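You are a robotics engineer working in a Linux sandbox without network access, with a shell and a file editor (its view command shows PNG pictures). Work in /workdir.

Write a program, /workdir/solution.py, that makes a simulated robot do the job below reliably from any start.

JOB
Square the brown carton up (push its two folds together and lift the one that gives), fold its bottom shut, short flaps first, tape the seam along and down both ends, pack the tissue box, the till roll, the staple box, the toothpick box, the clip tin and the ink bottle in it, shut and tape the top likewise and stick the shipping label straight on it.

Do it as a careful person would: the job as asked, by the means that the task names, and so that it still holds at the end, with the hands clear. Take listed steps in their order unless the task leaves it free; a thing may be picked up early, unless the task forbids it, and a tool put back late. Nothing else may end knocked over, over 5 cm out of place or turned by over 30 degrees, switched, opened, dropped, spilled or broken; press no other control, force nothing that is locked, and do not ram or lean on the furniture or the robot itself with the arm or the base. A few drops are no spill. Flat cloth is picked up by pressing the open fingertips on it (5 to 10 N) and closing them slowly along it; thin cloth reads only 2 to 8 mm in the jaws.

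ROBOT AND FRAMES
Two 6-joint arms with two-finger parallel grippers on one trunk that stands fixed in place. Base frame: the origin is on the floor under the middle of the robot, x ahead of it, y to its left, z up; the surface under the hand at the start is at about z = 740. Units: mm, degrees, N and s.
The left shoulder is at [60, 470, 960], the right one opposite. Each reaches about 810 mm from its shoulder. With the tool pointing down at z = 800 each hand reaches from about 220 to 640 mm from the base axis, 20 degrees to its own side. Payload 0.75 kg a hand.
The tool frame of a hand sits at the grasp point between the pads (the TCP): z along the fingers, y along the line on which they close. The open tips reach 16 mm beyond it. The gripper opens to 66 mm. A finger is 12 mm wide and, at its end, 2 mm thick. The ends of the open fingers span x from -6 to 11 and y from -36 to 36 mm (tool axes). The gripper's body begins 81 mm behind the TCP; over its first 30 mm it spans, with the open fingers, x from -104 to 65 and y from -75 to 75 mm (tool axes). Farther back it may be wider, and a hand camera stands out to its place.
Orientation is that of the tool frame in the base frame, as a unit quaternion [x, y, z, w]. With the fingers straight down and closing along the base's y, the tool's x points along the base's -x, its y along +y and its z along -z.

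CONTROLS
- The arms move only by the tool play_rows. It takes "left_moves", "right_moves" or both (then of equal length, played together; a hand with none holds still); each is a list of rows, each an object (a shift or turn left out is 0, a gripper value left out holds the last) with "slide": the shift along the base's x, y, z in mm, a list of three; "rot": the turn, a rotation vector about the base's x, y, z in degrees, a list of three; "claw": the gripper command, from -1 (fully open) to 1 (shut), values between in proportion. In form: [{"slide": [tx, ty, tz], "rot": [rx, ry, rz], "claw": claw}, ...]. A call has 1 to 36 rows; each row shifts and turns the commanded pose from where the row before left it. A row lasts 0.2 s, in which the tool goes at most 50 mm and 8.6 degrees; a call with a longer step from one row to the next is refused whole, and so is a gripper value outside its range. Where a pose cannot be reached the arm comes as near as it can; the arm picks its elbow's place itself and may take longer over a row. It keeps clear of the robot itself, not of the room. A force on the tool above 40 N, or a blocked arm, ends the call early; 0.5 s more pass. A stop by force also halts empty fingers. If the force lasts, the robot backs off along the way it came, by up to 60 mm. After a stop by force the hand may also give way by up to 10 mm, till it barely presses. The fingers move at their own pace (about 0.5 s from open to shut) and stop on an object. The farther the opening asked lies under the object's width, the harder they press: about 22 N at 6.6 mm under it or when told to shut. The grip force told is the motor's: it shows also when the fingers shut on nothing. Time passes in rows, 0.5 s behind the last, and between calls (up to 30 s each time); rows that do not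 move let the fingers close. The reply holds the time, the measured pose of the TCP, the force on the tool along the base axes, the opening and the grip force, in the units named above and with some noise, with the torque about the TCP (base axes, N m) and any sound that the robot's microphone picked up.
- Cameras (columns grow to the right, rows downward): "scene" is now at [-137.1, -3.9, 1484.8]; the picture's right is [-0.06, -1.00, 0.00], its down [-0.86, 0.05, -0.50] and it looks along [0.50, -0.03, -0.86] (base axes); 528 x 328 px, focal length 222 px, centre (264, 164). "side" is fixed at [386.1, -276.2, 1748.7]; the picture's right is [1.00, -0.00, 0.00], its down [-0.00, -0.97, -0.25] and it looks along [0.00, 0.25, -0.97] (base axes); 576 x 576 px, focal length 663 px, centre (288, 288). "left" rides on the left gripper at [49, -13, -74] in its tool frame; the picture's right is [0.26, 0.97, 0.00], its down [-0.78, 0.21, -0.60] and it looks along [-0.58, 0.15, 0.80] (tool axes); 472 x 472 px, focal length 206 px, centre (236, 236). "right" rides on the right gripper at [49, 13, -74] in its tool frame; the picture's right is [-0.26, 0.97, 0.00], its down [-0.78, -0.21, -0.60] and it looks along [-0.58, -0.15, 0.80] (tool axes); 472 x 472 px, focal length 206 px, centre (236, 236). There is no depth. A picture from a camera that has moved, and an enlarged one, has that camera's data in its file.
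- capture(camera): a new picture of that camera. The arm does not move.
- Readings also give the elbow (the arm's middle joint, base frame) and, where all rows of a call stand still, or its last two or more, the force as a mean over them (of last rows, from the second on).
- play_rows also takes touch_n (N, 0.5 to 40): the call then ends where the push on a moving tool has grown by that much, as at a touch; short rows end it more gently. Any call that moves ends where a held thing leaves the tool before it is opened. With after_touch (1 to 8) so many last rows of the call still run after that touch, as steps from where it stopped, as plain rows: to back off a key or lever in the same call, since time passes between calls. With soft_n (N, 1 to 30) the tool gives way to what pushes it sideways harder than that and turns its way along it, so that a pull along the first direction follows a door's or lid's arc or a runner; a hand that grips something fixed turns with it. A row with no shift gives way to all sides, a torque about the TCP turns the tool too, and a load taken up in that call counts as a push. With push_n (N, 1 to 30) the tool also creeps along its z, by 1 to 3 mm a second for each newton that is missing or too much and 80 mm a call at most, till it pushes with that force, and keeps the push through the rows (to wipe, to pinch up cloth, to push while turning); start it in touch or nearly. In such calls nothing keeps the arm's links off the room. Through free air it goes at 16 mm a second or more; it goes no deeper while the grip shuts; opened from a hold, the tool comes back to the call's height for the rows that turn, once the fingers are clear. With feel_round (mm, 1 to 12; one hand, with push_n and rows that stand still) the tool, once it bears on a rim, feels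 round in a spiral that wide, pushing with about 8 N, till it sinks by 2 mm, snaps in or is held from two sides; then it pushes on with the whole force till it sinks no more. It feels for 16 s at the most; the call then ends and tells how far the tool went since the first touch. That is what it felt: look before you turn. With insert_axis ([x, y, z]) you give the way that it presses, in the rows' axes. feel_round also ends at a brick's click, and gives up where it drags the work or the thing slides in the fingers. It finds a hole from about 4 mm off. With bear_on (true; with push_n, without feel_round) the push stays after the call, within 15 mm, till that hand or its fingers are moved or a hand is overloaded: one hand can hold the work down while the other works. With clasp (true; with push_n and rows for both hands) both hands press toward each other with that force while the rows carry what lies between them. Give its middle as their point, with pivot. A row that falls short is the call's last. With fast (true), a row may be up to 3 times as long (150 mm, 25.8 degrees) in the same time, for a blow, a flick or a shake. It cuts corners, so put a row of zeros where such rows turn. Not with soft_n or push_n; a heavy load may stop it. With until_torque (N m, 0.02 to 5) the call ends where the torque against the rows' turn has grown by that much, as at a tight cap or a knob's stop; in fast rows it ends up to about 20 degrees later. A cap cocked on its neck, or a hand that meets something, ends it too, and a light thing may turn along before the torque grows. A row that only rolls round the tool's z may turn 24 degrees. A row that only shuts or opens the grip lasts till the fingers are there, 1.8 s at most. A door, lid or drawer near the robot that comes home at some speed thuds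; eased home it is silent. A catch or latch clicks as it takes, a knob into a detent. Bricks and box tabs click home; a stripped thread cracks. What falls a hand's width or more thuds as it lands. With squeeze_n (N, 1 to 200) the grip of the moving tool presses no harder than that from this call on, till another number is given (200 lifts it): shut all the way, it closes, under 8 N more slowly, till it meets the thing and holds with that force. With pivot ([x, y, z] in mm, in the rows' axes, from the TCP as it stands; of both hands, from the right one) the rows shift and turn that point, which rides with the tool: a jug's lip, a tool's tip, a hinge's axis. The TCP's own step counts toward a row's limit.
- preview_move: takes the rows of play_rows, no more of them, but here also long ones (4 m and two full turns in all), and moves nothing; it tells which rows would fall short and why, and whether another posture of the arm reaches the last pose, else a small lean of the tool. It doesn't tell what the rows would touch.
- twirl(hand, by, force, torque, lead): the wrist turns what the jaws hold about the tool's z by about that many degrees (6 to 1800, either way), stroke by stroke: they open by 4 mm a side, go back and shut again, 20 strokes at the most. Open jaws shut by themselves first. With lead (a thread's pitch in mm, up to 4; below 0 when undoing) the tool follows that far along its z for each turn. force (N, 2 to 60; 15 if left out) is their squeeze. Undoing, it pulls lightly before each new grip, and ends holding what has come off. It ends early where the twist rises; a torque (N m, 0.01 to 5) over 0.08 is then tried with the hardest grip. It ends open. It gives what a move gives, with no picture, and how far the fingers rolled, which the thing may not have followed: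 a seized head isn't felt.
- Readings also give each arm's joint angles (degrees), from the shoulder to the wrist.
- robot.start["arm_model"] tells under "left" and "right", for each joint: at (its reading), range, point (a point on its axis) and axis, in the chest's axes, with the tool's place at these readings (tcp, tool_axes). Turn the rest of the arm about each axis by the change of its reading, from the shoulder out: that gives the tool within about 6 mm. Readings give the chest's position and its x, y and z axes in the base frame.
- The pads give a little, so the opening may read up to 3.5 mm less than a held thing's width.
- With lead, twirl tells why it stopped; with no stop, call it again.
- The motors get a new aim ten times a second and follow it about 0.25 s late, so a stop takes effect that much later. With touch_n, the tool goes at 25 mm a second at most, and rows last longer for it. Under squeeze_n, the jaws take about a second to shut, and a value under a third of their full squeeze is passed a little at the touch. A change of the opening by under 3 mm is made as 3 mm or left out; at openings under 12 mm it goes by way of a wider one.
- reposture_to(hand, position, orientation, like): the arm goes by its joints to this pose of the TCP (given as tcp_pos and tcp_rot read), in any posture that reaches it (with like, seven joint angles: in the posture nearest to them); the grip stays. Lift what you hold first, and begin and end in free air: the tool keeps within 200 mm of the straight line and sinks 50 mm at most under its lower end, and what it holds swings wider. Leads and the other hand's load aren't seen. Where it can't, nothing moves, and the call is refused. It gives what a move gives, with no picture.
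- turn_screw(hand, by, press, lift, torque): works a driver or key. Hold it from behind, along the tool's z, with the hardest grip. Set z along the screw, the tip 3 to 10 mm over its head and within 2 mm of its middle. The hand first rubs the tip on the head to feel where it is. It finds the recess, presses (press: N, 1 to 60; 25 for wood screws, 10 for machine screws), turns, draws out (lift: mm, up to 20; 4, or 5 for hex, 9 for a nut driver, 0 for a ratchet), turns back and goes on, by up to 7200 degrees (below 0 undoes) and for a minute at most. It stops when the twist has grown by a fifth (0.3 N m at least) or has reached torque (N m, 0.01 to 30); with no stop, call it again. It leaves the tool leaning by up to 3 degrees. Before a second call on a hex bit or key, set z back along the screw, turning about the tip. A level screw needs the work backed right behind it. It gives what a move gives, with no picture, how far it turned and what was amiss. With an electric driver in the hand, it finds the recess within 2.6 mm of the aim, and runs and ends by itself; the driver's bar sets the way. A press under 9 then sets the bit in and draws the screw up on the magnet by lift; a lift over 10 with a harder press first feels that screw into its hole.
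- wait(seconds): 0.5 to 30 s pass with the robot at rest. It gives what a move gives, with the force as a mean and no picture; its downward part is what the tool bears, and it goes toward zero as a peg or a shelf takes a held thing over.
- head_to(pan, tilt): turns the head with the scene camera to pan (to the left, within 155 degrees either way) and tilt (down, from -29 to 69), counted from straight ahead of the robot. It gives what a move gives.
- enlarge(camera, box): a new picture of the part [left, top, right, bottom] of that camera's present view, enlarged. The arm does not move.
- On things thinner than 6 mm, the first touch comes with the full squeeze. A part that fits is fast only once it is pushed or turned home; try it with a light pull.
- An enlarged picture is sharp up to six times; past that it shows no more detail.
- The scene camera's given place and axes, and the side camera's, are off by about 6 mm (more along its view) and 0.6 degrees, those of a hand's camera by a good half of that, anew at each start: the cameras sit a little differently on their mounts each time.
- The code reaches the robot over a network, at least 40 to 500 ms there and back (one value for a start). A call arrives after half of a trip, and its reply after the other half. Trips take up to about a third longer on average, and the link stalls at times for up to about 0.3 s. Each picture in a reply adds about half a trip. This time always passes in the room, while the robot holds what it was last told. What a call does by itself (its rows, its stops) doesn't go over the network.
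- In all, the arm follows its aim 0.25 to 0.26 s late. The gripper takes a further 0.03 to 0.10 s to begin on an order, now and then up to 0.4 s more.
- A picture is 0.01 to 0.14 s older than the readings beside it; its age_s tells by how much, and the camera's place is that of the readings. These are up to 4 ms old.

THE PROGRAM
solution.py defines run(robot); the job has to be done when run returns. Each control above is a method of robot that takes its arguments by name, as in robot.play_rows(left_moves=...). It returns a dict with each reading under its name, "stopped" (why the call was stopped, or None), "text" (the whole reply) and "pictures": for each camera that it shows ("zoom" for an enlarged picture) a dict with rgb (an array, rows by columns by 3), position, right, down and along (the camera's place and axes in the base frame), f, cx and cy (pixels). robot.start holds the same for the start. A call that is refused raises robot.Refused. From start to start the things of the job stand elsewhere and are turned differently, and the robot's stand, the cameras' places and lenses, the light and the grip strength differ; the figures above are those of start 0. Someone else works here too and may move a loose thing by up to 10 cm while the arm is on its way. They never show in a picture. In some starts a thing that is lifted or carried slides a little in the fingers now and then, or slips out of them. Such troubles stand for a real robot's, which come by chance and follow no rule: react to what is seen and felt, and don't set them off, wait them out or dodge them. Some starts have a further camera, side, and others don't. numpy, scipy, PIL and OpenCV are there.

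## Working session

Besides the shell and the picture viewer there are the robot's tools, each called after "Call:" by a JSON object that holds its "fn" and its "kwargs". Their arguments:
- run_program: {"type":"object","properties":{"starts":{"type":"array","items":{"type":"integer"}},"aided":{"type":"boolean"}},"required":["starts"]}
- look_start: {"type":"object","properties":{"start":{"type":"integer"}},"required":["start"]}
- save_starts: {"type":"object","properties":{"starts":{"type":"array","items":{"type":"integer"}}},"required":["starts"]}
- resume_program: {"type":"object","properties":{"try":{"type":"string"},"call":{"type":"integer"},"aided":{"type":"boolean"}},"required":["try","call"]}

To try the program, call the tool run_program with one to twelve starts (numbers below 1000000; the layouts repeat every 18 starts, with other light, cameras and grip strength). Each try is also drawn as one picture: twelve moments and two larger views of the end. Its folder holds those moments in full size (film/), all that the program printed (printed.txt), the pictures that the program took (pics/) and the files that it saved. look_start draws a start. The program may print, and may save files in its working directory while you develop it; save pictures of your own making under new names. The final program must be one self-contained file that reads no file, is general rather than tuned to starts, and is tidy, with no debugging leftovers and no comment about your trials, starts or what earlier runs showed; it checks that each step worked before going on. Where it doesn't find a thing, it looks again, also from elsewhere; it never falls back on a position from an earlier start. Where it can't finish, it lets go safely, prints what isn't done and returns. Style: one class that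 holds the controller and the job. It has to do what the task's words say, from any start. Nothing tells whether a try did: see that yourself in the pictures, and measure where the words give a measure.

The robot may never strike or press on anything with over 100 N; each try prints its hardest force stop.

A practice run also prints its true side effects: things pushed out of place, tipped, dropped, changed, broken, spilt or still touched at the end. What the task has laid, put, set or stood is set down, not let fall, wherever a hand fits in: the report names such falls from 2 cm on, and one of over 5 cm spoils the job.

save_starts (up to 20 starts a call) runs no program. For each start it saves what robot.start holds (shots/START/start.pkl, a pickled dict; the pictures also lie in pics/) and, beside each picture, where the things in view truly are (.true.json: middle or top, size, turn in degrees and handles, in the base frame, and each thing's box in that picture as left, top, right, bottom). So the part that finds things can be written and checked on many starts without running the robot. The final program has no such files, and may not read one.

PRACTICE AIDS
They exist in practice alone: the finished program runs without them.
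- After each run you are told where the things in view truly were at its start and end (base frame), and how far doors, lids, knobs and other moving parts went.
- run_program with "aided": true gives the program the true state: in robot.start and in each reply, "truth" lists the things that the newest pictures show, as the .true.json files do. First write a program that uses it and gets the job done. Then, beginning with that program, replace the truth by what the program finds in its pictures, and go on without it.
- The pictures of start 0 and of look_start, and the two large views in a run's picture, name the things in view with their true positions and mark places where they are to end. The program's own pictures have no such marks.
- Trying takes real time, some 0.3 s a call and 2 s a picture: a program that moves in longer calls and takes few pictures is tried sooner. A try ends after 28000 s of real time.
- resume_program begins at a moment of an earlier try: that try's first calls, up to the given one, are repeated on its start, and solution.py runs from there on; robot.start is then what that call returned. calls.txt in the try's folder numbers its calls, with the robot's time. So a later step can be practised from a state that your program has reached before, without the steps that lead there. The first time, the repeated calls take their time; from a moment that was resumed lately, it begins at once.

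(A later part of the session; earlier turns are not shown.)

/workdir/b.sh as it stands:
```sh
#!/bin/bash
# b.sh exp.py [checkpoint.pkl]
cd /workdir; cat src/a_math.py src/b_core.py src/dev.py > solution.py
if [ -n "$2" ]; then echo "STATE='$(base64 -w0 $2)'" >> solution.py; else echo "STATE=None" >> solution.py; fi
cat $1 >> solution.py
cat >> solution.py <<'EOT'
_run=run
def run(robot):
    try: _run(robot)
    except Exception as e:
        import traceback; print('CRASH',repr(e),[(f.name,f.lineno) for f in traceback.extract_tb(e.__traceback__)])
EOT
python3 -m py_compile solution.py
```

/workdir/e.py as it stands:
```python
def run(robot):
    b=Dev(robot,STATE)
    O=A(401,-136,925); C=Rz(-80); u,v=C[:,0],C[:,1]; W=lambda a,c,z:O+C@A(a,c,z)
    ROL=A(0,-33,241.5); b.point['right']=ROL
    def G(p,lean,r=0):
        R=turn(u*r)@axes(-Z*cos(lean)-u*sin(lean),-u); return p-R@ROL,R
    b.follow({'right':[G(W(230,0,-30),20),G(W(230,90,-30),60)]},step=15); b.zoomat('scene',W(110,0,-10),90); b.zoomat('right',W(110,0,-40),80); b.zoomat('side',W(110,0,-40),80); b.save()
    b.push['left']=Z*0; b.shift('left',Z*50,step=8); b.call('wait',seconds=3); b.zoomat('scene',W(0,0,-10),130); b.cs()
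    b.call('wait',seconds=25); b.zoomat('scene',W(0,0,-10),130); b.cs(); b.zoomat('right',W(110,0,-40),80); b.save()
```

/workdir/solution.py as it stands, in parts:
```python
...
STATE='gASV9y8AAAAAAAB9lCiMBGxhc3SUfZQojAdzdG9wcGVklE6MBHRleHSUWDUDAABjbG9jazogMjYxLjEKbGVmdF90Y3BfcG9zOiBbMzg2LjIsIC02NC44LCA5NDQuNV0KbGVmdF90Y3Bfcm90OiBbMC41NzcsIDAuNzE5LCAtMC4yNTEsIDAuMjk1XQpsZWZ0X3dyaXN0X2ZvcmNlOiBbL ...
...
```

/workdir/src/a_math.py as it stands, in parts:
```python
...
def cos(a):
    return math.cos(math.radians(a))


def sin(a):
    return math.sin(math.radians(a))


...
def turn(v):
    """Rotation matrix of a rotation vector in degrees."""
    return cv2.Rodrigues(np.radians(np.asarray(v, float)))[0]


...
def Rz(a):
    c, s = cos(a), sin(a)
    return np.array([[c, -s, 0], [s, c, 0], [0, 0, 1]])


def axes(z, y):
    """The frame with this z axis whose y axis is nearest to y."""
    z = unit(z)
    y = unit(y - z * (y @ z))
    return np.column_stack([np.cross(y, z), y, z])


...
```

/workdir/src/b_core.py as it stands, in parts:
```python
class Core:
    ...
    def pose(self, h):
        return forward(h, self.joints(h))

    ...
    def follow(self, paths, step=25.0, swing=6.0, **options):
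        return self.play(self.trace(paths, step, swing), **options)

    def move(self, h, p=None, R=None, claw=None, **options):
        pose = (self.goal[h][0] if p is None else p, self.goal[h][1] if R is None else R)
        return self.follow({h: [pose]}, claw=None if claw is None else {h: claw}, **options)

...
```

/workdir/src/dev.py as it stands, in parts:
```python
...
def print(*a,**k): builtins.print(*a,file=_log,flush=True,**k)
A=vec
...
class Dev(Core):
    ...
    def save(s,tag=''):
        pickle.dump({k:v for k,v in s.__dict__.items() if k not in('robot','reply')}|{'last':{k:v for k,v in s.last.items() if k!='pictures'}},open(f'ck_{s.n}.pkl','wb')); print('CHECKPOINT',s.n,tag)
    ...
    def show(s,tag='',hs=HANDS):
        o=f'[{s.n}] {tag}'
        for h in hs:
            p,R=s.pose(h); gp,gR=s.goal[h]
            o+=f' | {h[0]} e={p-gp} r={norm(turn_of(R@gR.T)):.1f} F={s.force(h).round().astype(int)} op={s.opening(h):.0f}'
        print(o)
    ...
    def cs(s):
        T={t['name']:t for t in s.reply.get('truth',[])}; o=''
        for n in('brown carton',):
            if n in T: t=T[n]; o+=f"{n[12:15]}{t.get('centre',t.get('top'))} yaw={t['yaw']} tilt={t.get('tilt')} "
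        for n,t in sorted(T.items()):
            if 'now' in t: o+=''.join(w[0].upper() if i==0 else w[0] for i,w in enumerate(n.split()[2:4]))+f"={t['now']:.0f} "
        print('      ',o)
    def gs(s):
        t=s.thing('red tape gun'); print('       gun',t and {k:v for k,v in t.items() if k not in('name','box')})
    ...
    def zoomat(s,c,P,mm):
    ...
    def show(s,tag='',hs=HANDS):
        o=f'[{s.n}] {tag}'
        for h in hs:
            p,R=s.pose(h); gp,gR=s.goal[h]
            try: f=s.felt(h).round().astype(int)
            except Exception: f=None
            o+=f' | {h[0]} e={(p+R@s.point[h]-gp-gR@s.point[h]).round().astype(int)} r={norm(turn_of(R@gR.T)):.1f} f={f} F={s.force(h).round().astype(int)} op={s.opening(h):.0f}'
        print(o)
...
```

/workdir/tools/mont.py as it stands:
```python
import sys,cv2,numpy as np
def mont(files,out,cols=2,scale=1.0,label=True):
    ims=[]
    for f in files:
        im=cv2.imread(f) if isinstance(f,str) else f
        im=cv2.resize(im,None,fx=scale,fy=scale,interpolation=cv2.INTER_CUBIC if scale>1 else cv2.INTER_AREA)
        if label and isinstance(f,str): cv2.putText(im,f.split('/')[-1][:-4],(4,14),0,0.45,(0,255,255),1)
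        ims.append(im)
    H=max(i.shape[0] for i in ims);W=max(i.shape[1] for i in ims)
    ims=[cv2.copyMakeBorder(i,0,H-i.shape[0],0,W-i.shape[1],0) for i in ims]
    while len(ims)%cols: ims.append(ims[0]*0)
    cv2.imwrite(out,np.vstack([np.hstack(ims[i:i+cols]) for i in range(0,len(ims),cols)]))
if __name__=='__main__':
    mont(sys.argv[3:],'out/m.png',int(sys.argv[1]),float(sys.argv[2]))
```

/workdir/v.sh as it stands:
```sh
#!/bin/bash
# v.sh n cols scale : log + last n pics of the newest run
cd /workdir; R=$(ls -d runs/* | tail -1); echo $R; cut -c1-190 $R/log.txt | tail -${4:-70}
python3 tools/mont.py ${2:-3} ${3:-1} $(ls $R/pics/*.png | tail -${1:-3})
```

View /workdir/out/m.png

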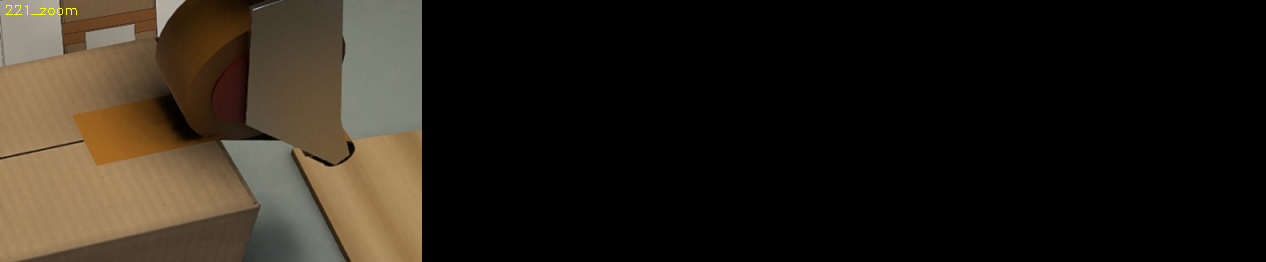

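```bash
cd /workdir && sed -i 's/G(W(230,90,-30),60)/G(W(215,35,-30),60)/' e.py && ./b.sh e.py runs/045_start0/ck_170.pkl
```

```text
(no output)
```

Call:
{"fn": "resume_program", "kwargs": {"try": "045_start0", "call": 170, "aided": true}}

```text
start 0: the program ran to its end; ended at 302 s after 11 calls; force stops 0; side effects: tc gun is still touched; picture: runs/047_start0/film.png
truly, at the start (base frame, mm): brown carton middle [420.0, -77.0, 742.0], turned -102.0 degrees; tissue box middle [375.0, 215.0, 768.0], turned 78.0 degrees; brown carton inside top [376.0, -68.0, 823.0], turned -102.0 degrees; till roll middle [528.0, 184.0, 776.0], turned -12.0 degrees; staple box middle [355.0, 120.0, 761.0], turned 78.0 degrees; toothpick box middle [508.0, 88.0, 763.0], turned 78.0 degrees; clip tin middle [432.0, 104.0, 762.0], turned -12.0 degrees; ink bottle middle [451.0, 199.0, 779.0], turned -12.0 degrees; shipping label middle [474.0, 312.0, 823.0], turned -12.0 degrees; goods board middle [458.0, 233.0, 744.0], turned -12.0 degrees; label feeder middle [479.0, 337.0, 785.0], turned -12.0 degrees; brown carton left bottom flap middle [340.0, -34.0, 748.0], turned to 0.0 degrees (shut 90.0, open 0.0); brown carton front bottom flap middle [331.0, -58.0, 742.0], turned to 0.0 degrees (shut 90.0, open 0.0); brown carton back bottom flap middle [297.0, -214.0, 751.0], turned to 0.0 degrees (shut 90.0, open 0.0); brown carton left wall middle [425.0, -52.0, 748.0], turned to 2.0 degrees (shut 90.0, open 0.0); brown carton back wall middle [386.0, -233.0, 751.0], turned to 178.0 degrees (shut 90.0, open 0.0)
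truly, at the end (base frame, mm): brown carton middle [320.0, -150.0, 871.0], turned -80.0 degrees; tissue box middle [375.0, 215.0, 768.0], turned 78.0 degrees; brown carton inside top [400.0, -135.0, 916.0], turned -80.0 degrees; till roll middle [528.0, 184.0, 776.0], turned -12.0 degrees; staple box middle [355.0, 120.0, 761.0], turned 78.0 degrees; toothpick box middle [508.0, 88.0, 763.0], turned 78.0 degrees; clip tin middle [432.0, 104.0, 762.0], turned -12.0 degrees; ink bottle middle [451.0, 199.0, 779.0], turned -12.0 degrees; shipping label middle [474.0, 312.0, 823.0], turned -12.0 degrees; brown carton left bottom flap middle [388.0, -71.0, 918.0], turned to 90.0 degrees (shut 90.0, open 0.0); brown carton front bottom flap middle [360.0, -143.0, 922.0], turned to 90.3 degrees (shut 90.0, open 0.0); brown carton back bottom flap middle [441.0, -128.0, 922.0], turned to 90.3 degrees (shut 90.0, open 0.0); brown carton left wall middle [381.0, -31.0, 871.0], turned to 89.8 degrees (shut 90.0, open 0.0); red tape gun middle [489.0, -433.0, 1012.0], turned 100.0 degrees; brown carton right bottom flap middle [413.0, -201.0, 918.0], turned to 90.0 degrees (shut 90.0, open 0.0); brown carton back wall middle [481.0, -121.0, 871.0], turned to 90.2 degrees (shut 90.0, open 0.0)
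truly, parts that move: brown carton left bottom flap turns from 90 (shut) to 0 (open) degrees: 0 at the start, 0 to 90 on the way, 90 at the end; brown carton front bottom flap turns from 90 (shut) to 0 (open) degrees: 0 at the start, 0 to 90.3 on the way, 90.3 at the end; brown carton back bottom flap turns from 90 (shut) to 0 (open) degrees: 0 at the start, 0 to 90.3 on the way, 90.3 at the end; brown carton left wall turns from 90 (shut) to 0 (open) degrees: 2 at the start, 2 to 89.8 on the way, 89.8 at the end; brown carton back wall turns from 90 (shut) to 0 (open) degrees: 178 at the start, 90.2 to 178 on the way, 90.2 at the end; brown carton right bottom flap turns from 90 (shut) to 0 (open) degrees: 90 at the start, 90 to 90 on the way, 90 at the end
```

```bash
cd /workdir && ./v.sh 6 3 0.8
```

```text
runs/047_start0
CHECKPOINT 175 
       [320.0, -150.0, 871.0] yaw=-80.0 tilt=90 Bb=90 Bw=90 Fb=90 Lb=90 Lw=90 Rb=90 
       [320.0, -150.0, 871.0] yaw=-80.0 tilt=90 Bb=90 Bw=90 Fb=90 Lb=90 Lw=90 Rb=90 
CHECKPOINT 181 
```

View /workdir/out/m.png

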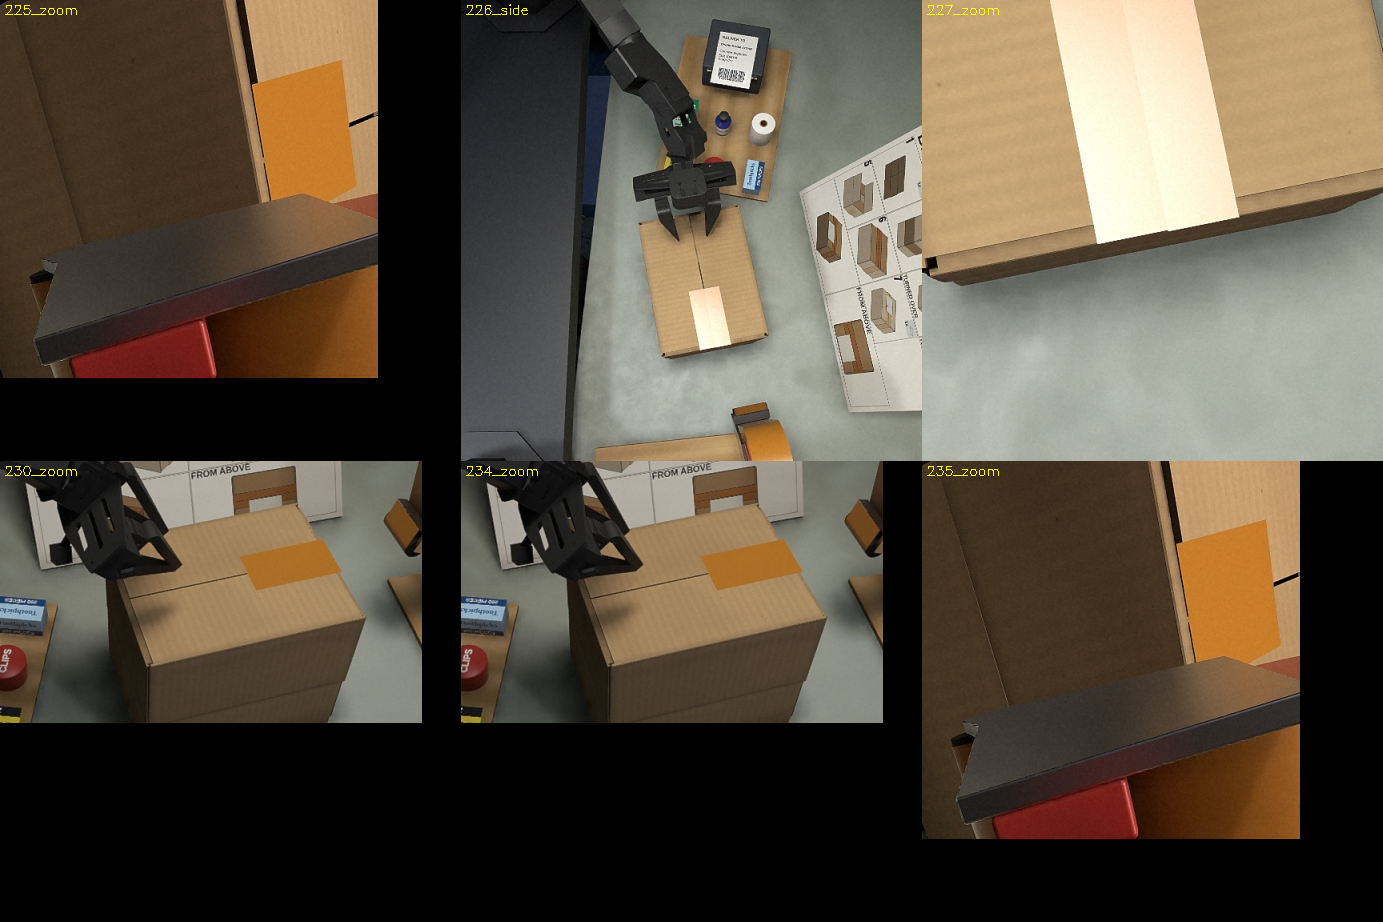

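```bash
cd /workdir
cat > e.py <<'EOF'
def run(robot):
    b=Dev(robot,STATE)
    O=A(401,-136,925); C=Rz(-80); u,v=C[:,0],C[:,1]; W=lambda a,c,z:O+C@A(a,c,z)
    ROL=A(0,-33,241.5); b.point['right']=ROL
    def G(p,lean,r=0):
        R=turn(u*r)@axes(-Z*cos(lean)-u*sin(lean),-u); return p-R@ROL,R
    b.move('right',*G(W(126,0,-50),65),step=8); b.show('near')
    for f in(1.5,3,5):
        b.push['right']=-u*f; b.move('right',*G(W(120,0,-50),65),step=3,hold=1); b.show(f); b.zoomat('right',W(110,0,-20),70); b.cs()
    b.save()
    b.push['right']=u*0
    for d in range(20,200,20):
        b.move('right',*G(W(120+d*.5,0,-50+d*.86),85),step=10); b.show(d,['right'])
        if d==40: b.zoomat('right',W(110,0,-20),70)
        if b.last.get('heard'): break
    b.move('right',*G(W(215,35,-30),60)); b.zoomat('right',W(110,0,-20),70); b.zoomat('scene',W(110,0,-20),120);
EOF
./b.sh e.py runs/045_start0/ck_158.pkl
```

```text
(no output)
```

Call:
{"fn": "resume_program", "kwargs": {"try": "045_start0", "call": 158, "aided": true}}

```text
start 0: the program ran to its end; ended at 265 s after 14 calls; force stops 0; side effects: tc carton back bottom is still touched; tc carton front bottom is still touched; tc gun is still touched; picture: runs/048_start0/film.png
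truly, at the start (base frame, mm): brown carton middle [420.0, -77.0, 742.0], turned -102.0 degrees; tissue box middle [375.0, 215.0, 768.0], turned 78.0 degrees; brown carton inside top [376.0, -68.0, 823.0], turned -102.0 degrees; till roll middle [528.0, 184.0, 776.0], turned -12.0 degrees; staple box middle [355.0, 120.0, 761.0], turned 78.0 degrees; toothpick box middle [508.0, 88.0, 763.0], turned 78.0 degrees; clip tin middle [432.0, 104.0, 762.0], turned -12.0 degrees; ink bottle middle [451.0, 199.0, 779.0], turned -12.0 degrees; shipping label middle [474.0, 312.0, 823.0], turned -12.0 degrees; goods board middle [458.0, 233.0, 744.0], turned -12.0 degrees; label feeder middle [479.0, 337.0, 785.0], turned -12.0 degrees; brown carton left bottom flap middle [340.0, -34.0, 748.0], turned to 0.0 degrees (shut 90.0, open 0.0); brown carton front bottom flap middle [331.0, -58.0, 742.0], turned to 0.0 degrees (shut 90.0, open 0.0); brown carton back bottom flap middle [297.0, -214.0, 751.0], turned to 0.0 degrees (shut 90.0, open 0.0); brown carton left wall middle [425.0, -52.0, 748.0], turned to 2.0 degrees (shut 90.0, open 0.0); brown carton back wall middle [386.0, -233.0, 751.0], turned to 178.0 degrees (shut 90.0, open 0.0)
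truly, at the end (base frame, mm): brown carton middle [320.0, -151.0, 871.0], turned -80.0 degrees; tissue box middle [375.0, 215.0, 768.0], turned 78.0 degrees; brown carton inside top [401.0, -136.0, 916.0], turned -80.0 degrees; till roll middle [528.0, 184.0, 776.0], turned -12.0 degrees; staple box middle [355.0, 120.0, 761.0], turned 78.0 degrees; toothpick box middle [508.0, 88.0, 763.0], turned 78.0 degrees; clip tin middle [432.0, 104.0, 762.0], turned -12.0 degrees; ink bottle middle [451.0, 199.0, 779.0], turned -12.0 degrees; shipping label middle [474.0, 312.0, 823.0], turned -12.0 degrees; brown carton left bottom flap middle [389.0, -71.0, 918.0], turned to 90.0 degrees (shut 90.0, open 0.0); brown carton left wall middle [382.0, -31.0, 871.0], turned to 89.8 degrees (shut 90.0, open 0.0); brown carton front bottom flap middle [360.0, -143.0, 922.0], turned to 90.3 degrees (shut 90.0, open 0.0); brown carton back bottom flap middle [441.0, -129.0, 922.0], turned to 90.3 degrees (shut 90.0, open 0.0); red tape gun middle [455.0, -440.0, 1030.0], turned 100.0 degrees; brown carton back wall middle [481.0, -121.0, 871.0], turned to 90.2 degrees (shut 90.0, open 0.0); brown carton right bottom flap middle [413.0, -201.0, 918.0], turned to 90.0 degrees (shut 90.0, open 0.0)
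truly, parts that move: brown carton left bottom flap turns from 90 (shut) to 0 (open) degrees: 0 at the start, 0 to 90 on the way, 90 at the end; brown carton front bottom flap turns from 90 (shut) to 0 (open) degrees: 0 at the start, 0 to 90.3 on the way, 90.3 at the end; brown carton back bottom flap turns from 90 (shut) to 0 (open) degrees: 0 at the start, 0 to 90.3 on the way, 90.3 at the end; brown carton left wall turns from 90 (shut) to 0 (open) degrees: 2 at the start, 2 to 89.8 on the way, 89.8 at the end; brown carton back wall turns from 90 (shut) to 0 (open) degrees: 178 at the start, 90.2 to 178 on the way, 90.2 at the end; brown carton right bottom flap turns from 90 (shut) to 0 (open) degrees: 90 at the start, 90 to 90 on the way, 90 at the end
```

```bash
cd /workdir && ./v.sh 6 6 0.6
```

```text
runs/048_start0
[159] near | l e=[-3  2 -1] r=0.4 f=[  0   0 -12] F=[-1  2 17] op=43 | r e=[ 2 -1  3] r=0.4 f=[ 1  0 -1] F=[ 1  1 -1] op=22
[160] 1.5 | l e=[-3  2 -1] r=0.4 f=[  0   0 -12] F=[-1  1 18] op=43 | r e=[2 4 3] r=0.7 f=[ 0  2 -2] F=[10 -5 -6] op=22
       [320.0, -151.0, 871.0] yaw=-80.0 tilt=90 Bb=90 Bw=90 Fb=90 Lb=90 Lw=90 Rb=90 
[162] 3 | l e=[-3  2 -1] r=0.4 f=[  0   0 -12] F=[-1  2 18] op=43 | r e=[1 9 7] r=1.4 f=[ 0  2 -2] F=[ 5 -3 -6] op=23
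       [320.0, -151.0, 871.0] yaw=-80.0 tilt=90 Bb=90 Bw=90 Fb=90 Lb=90 Lw=90 Rb=90 
[164] 5 | l e=[-3  2 -1] r=0.4 f=[  0   0 -12] F=[-1  1 18] op=43 | r e=[ 1 10  9] r=1.6 f=[ 0  4 -2] F=[ 4 -5 -8] op=23
       [320.0, -151.0, 871.0] yaw=-80.0 tilt=90 Bb=90 Bw=90 Fb=90 Lb=90 Lw=90 Rb=90 
CHECKPOINT 165 
[166] 20 | r e=[2 0 2] r=0.6 f=[-1 -1  0] F=[-9  4 -2] op=23
[167] 40 | r e=[ 0  1 -1] r=0.4 f=[ 0 -1  0] F=[  1   0 -10] op=23
[169] 60 | r e=[ 1 -1  1] r=0.3 f=[ 0  0 -1] F=[ 1  0 -9] op=23
[170] 80 | r e=[0 0 1] r=0.4 f=[ 0 -1 -1] F=[ 1 -1 -9] op=23
[171] 100 | r e=[ 0 -1  0] r=0.2 f=[ 0 -1 -1] F=[  1   0 -10] op=23
[172] 120 | r e=[ 0  1 -1] r=0.2 f=[-1 -1  0] F=[  1   0 -10] op=23
CRASH Trouble('the right arm does not reach [ 474. -552. 1041.] [-31.8  40.9  66.4  69.3 127.4 -26.3]') [('run', 374), ('run', 368), ('move', 246), ('follow', 242), ('trace', 236)]
```

View /workdir/out/m.png

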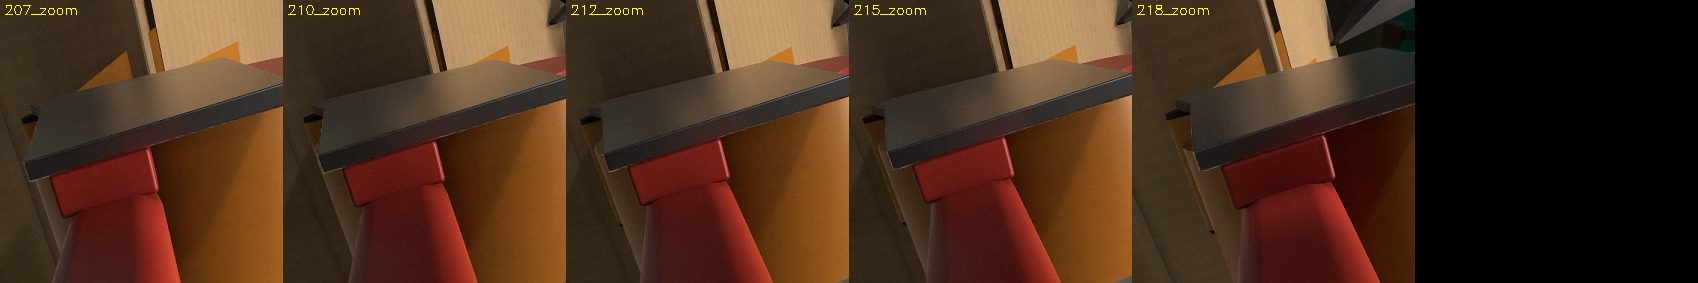

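```bash
cd /workdir && cat > e.py <<'EOF'
def run(robot):
    b=Dev(robot,STATE)
    O=A(401,-136,925); C=Rz(-80); u,v=C[:,0],C[:,1]; W=lambda a,c,z:O+C@A(a,c,z)
    ROL=A(0,-33,241.5); b.point['right']=ROL
    def G(p,lean,r=0):
        R=turn(u*r)@axes(-Z*cos(lean)-u*sin(lean),-u); return p-R@ROL,R
    b.push['right']=-u*3
    for l in range(60,15,-5):
        b.move('right',*G(W(120,0,-50),l),step=10); b.show(l,['right'])
        if b.last.get('heard'): break
    b.zoomat('scene',W(110,0,-20),70); b.gs(); print(b.pose('right'))
    b.push['right']=u*0
    b.follow({'right':[G(W(160,0,-50),l),G(W(215,35,-30),60)]}); b.zoomat('right',W(110,0,-40),70); b.zoomat('scene',W(110,0,-20),120); b.save()
EOF
./b.sh e.py runs/048_start0/ck_165.pkl
```

```text
(no output)
```

Call:
{"fn": "resume_program", "kwargs": {"try": "048_start0", "call": 165, "aided": true}}

```text
start 0: the program ran to its end; ended at 268 s after 10 calls; force stops 0; side effects: tc carton back bottom is still touched; tc carton front bottom is still touched; tc gun is still touched; picture: runs/049_start0/film.png
truly, at the start (base frame, mm): brown carton middle [420.0, -77.0, 742.0], turned -102.0 degrees; tissue box middle [375.0, 215.0, 768.0], turned 78.0 degrees; brown carton inside top [376.0, -68.0, 823.0], turned -102.0 degrees; till roll middle [528.0, 184.0, 776.0], turned -12.0 degrees; staple box middle [355.0, 120.0, 761.0], turned 78.0 degrees; toothpick box middle [508.0, 88.0, 763.0], turned 78.0 degrees; clip tin middle [432.0, 104.0, 762.0], turned -12.0 degrees; ink bottle middle [451.0, 199.0, 779.0], turned -12.0 degrees; shipping label middle [474.0, 312.0, 823.0], turned -12.0 degrees; goods board middle [458.0, 233.0, 744.0], turned -12.0 degrees; label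 feeder middle [479.0, 337.0, 785.0], turned -12.0 degrees; brown carton left bottom flap middle [340.0, -34.0, 748.0], turned to 0.0 degrees (shut 90.0, open 0.0); brown carton front bottom flap middle [331.0, -58.0, 742.0], turned to 0.0 degrees (shut 90.0, open 0.0); brown carton back bottom flap middle [297.0, -214.0, 751.0], turned to 0.0 degrees (shut 90.0, open 0.0); brown carton left wall middle [425.0, -52.0, 748.0], turned to 2.0 degrees (shut 90.0, open 0.0); brown carton back wall middle [386.0, -233.0, 751.0], turned to 178.0 degrees (shut 90.0, open 0.0)
truly, at the end (base frame, mm): brown carton middle [320.0, -151.0, 871.0], turned -80.0 degrees; tissue box middle [375.0, 215.0, 768.0], turned 78.0 degrees; brown carton inside top [401.0, -136.0, 916.0], turned -80.0 degrees; till roll middle [528.0, 184.0, 776.0], turned -12.0 degrees; staple box middle [355.0, 120.0, 761.0], turned 78.0 degrees; toothpick box middle [508.0, 88.0, 763.0], turned 78.0 degrees; clip tin middle [432.0, 104.0, 762.0], turned -12.0 degrees; ink bottle middle [451.0, 199.0, 779.0], turned -12.0 degrees; shipping label middle [474.0, 312.0, 823.0], turned -12.0 degrees; brown carton left bottom flap middle [389.0, -71.0, 918.0], turned to 90.0 degrees (shut 90.0, open 0.0); brown carton left wall middle [382.0, -31.0, 871.0], turned to 89.8 degrees (shut 90.0, open 0.0); brown carton front bottom flap middle [360.0, -143.0, 922.0], turned to 90.3 degrees (shut 90.0, open 0.0); brown carton back bottom flap middle [441.0, -129.0, 922.0], turned to 90.3 degrees (shut 90.0, open 0.0); red tape gun middle [491.0, -438.0, 1004.0], turned 100.0 degrees; brown carton back wall middle [481.0, -121.0, 871.0], turned to 90.2 degrees (shut 90.0, open 0.0); brown carton right bottom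 flap middle [413.0, -201.0, 918.0], turned to 90.0 degrees (shut 90.0, open 0.0)
truly, parts that move: brown carton left bottom flap turns from 90 (shut) to 0 (open) degrees: 0 at the start, 0 to 90 on the way, 90 at the end; brown carton front bottom flap turns from 90 (shut) to 0 (open) degrees: 0 at the start, 0 to 90.3 on the way, 90.3 at the end; brown carton back bottom flap turns from 90 (shut) to 0 (open) degrees: 0 at the start, 0 to 90.3 on the way, 90.3 at the end; brown carton left wall turns from 90 (shut) to 0 (open) degrees: 2 at the start, 2 to 89.8 on the way, 89.8 at the end; brown carton back wall turns from 90 (shut) to 0 (open) degrees: 178 at the start, 90.2 to 178 on the way, 90.2 at the end; brown carton right bottom flap turns from 90 (shut) to 0 (open) degrees: 90 at the start, 90 to 90 on the way, 90 at the end
```

```bash
cd /workdir && ./v.sh 3 3 0.9
```

```text
runs/049_start0
[166] 60 | r e=[-3 12  9] r=2.0 f=[ 0  2 -3] F=[ 3 -2 -8] op=23
[167] 55 | r e=[ 0 14 11] r=2.2 f=[ 0  1 -3] F=[ 3 -1 -8] op=23
[168] 50 | r e=[-2 16 11] r=2.3 f=[ 1  2 -3] F=[ 3 -1 -8] op=23
[169] 45 | r e=[-1 17 11] r=2.4 f=[ 0  2 -3] F=[ 0 -1 -8] op=23
[170] 40 | r e=[-2 16 11] r=2.4 f=[ 1  3 -5] F=[ 1 -2 -8] op=23
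   HEARD snap
[171] 35 | r e=[-1 16 10] r=2.2 f=[ 0  3 -6] F=[ 2 -3 -7] op=23
       gun {'centre': [427.0, -287.0, 1019.0], 'size': [307.0, 125.0, 58.0], 'yaw': 99.0, 'tilt': 90, 'foot_top_z': [855.0, 1183.0], 'handles': [[437.0, -348.0, 1091.0]]}
(array([ 440.7, -356.1, 1097.3]), array([[-1. , -0.1, -0.1],
       [-0.2,  0.8,  0.6],
       [-0. ,  0.6, -0.8]]))
CHECKPOINT 175 
```

View /workdir/out/m.png

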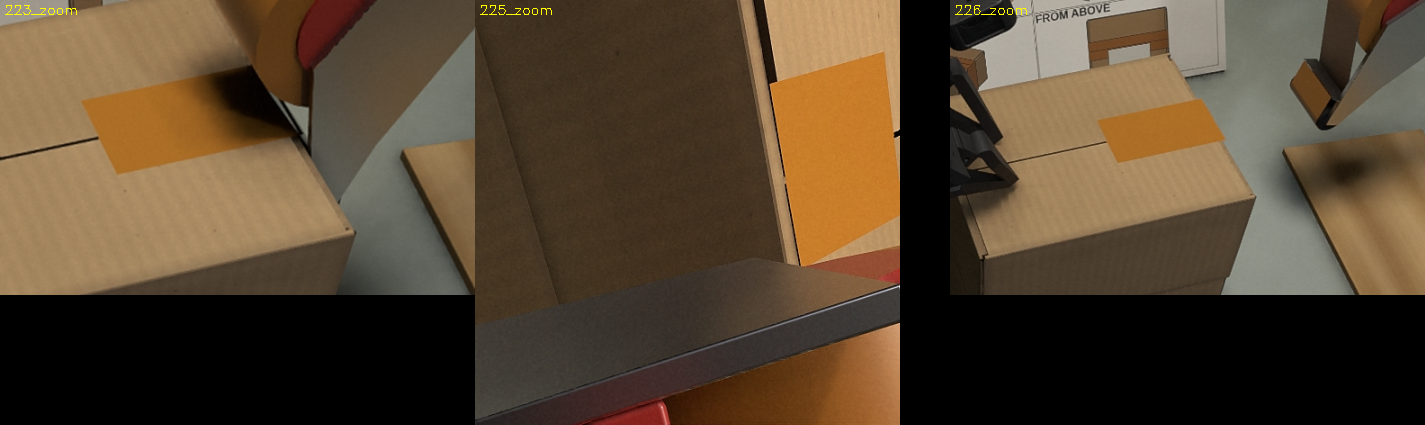

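```bash
cd /workdir
cat tools/top.py; python3 tools/top.py; ls -la out
```

```text
import sys; sys.path.insert(0,'tools')
from u import *
from mont import mont
ims=[]
for s in range(18):
    st=pickle.load(open(f'shots/{s}/start.pkl','rb'))
    th={}
    for c in st['pictures']:
        for t in json.load(open(f'shots/{s}/pics/000_{c}.true.json'))['things']: th[t['name']]=t
    k=.42
    im=rect(st['pictures']['scene'],A(0,0,742),A(0,-1,0),A(1,0,0),(-520,680),(120,880),k,0)
    px=lambda p:(int((-p[1]+520)*k),int((880-p[0])*k))
    for y in (470,-470):
        for r in (600,750): cv2.circle(im,px((60,y)),int(r*k),(255,255,0),1)
    for x in (300,400,500,600): cv2.circle(im,px((x,0)),2,(0,0,255),-1)
    ci=th['brown carton inside']; C=Rz(ci['yaw']); O=A(*ci['top'])+C@A(0,45,0)
    cv2.polylines(im,[np.array([px(O+C@A(a,b,0)) for a,b in((-105,-130),(265,-130),(265,130),(-105,130))])],True,(0,255,0))
    cv2.putText(im,str(s),(5,20),0,.7,(0,255,255),2); ims.append(im)
    g=th.get('red tape gun',{}); l=th['shipping label']; ib=th['ink bottle']
    print(s,'carton',O[:2].round(),ci['yaw'],'gun',g.get('centre'),g.get('yaw'),g.get('handles'),'ink',ib['centre'][:2],'label',l['centre'][:2],l['yaw'])
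mont(ims,'out/m.png',3)
0 carton [420. -77.] -102.0 gun None None None ink [451.0, 199.0] label [474.0, 312.0] -12.0
1 carton [485. -79.] -111.0 gun None None None ink [418.0, 180.0] label [533.0, 184.0] -88.0
2 carton [ 441. -155.] -102.0 gun None None None ink [405.0, 116.0] label [520.0, 118.0] -89.0
3 carton [462. -31.] -90.0 gun None None None ink [444.0, 223.0] label [559.0, 213.0] -95.0
4 carton [518. -66.] -78.0 gun None None None ink [474.0, 201.0] label [462.0, 315.0] 6.0
5 carton [ 490. -182.] -91.0 gun None None None ink [479.0, 121.0] label [365.0, 117.0] 92.0
6 carton [ 452. -121.] -82.0 gun None None None ink [430.0, 150.0] label [545.0, 155.0] -88.0
7 carton [ 503. -135.] -98.0 gun None None None ink [493.0, 166.0] label [536.0, 272.0] -22.0
8 carton [ 492. -126.] -94.0 gun None None None ink [495.0, 167.0] label [601.0, 123.0] -113.0
9 carton [449. -75.] -72.0 gun None None None ink [546.0, 234.0] label [432.0, 219.0] 98.0
10 carton [ 480. -128.] -101.0 gun None None None ink [463.0, 159.0] label [577.0, 173.0] -83.0
11 carton [ 516. -139.] -98.0 gun None None None ink [551.0, 169.0] label [444.0, 128.0] 111.0
12 carton [ 506. -128.] -83.0 gun None None None ink [427.0, 114.0] label [542.0, 127.0] -83.0
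13 carton [ 510. -205.] -99.0 gun None None None ink [593.0, 139.0] label [545.0, 35.0] 155.0
14 carton [451. -81.] -97.0 gun None None None ink [442.0, 218.0] label [539.0, 280.0] -57.0
15 carton [455. -93.] -97.0 gun None None None ink [442.0, 248.0] label [545.0, 197.0] -116.0
16 carton [ 538. -184.] -109.0 gun None None None ink [473.0, 186.0] label [443.0, 75.0] 165.0
17 carton [ 493. -114.] -88.0 gun None None None ink [427.0, 151.0] label [541.0, 156.0] -87.0
total 9904
drwxr-xr-x  2 agent agent    4096 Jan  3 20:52 .
drwxr-xr-x 10 agent agent    4096 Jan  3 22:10 ..
-rw-r--r--  1 agent agent 4251522 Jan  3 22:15 m.png
-rw-r--r--  1 agent agent 1632483 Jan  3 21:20 m2.png
-rw-r--r--  1 agent agent 4245445 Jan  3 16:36 ov.png
```

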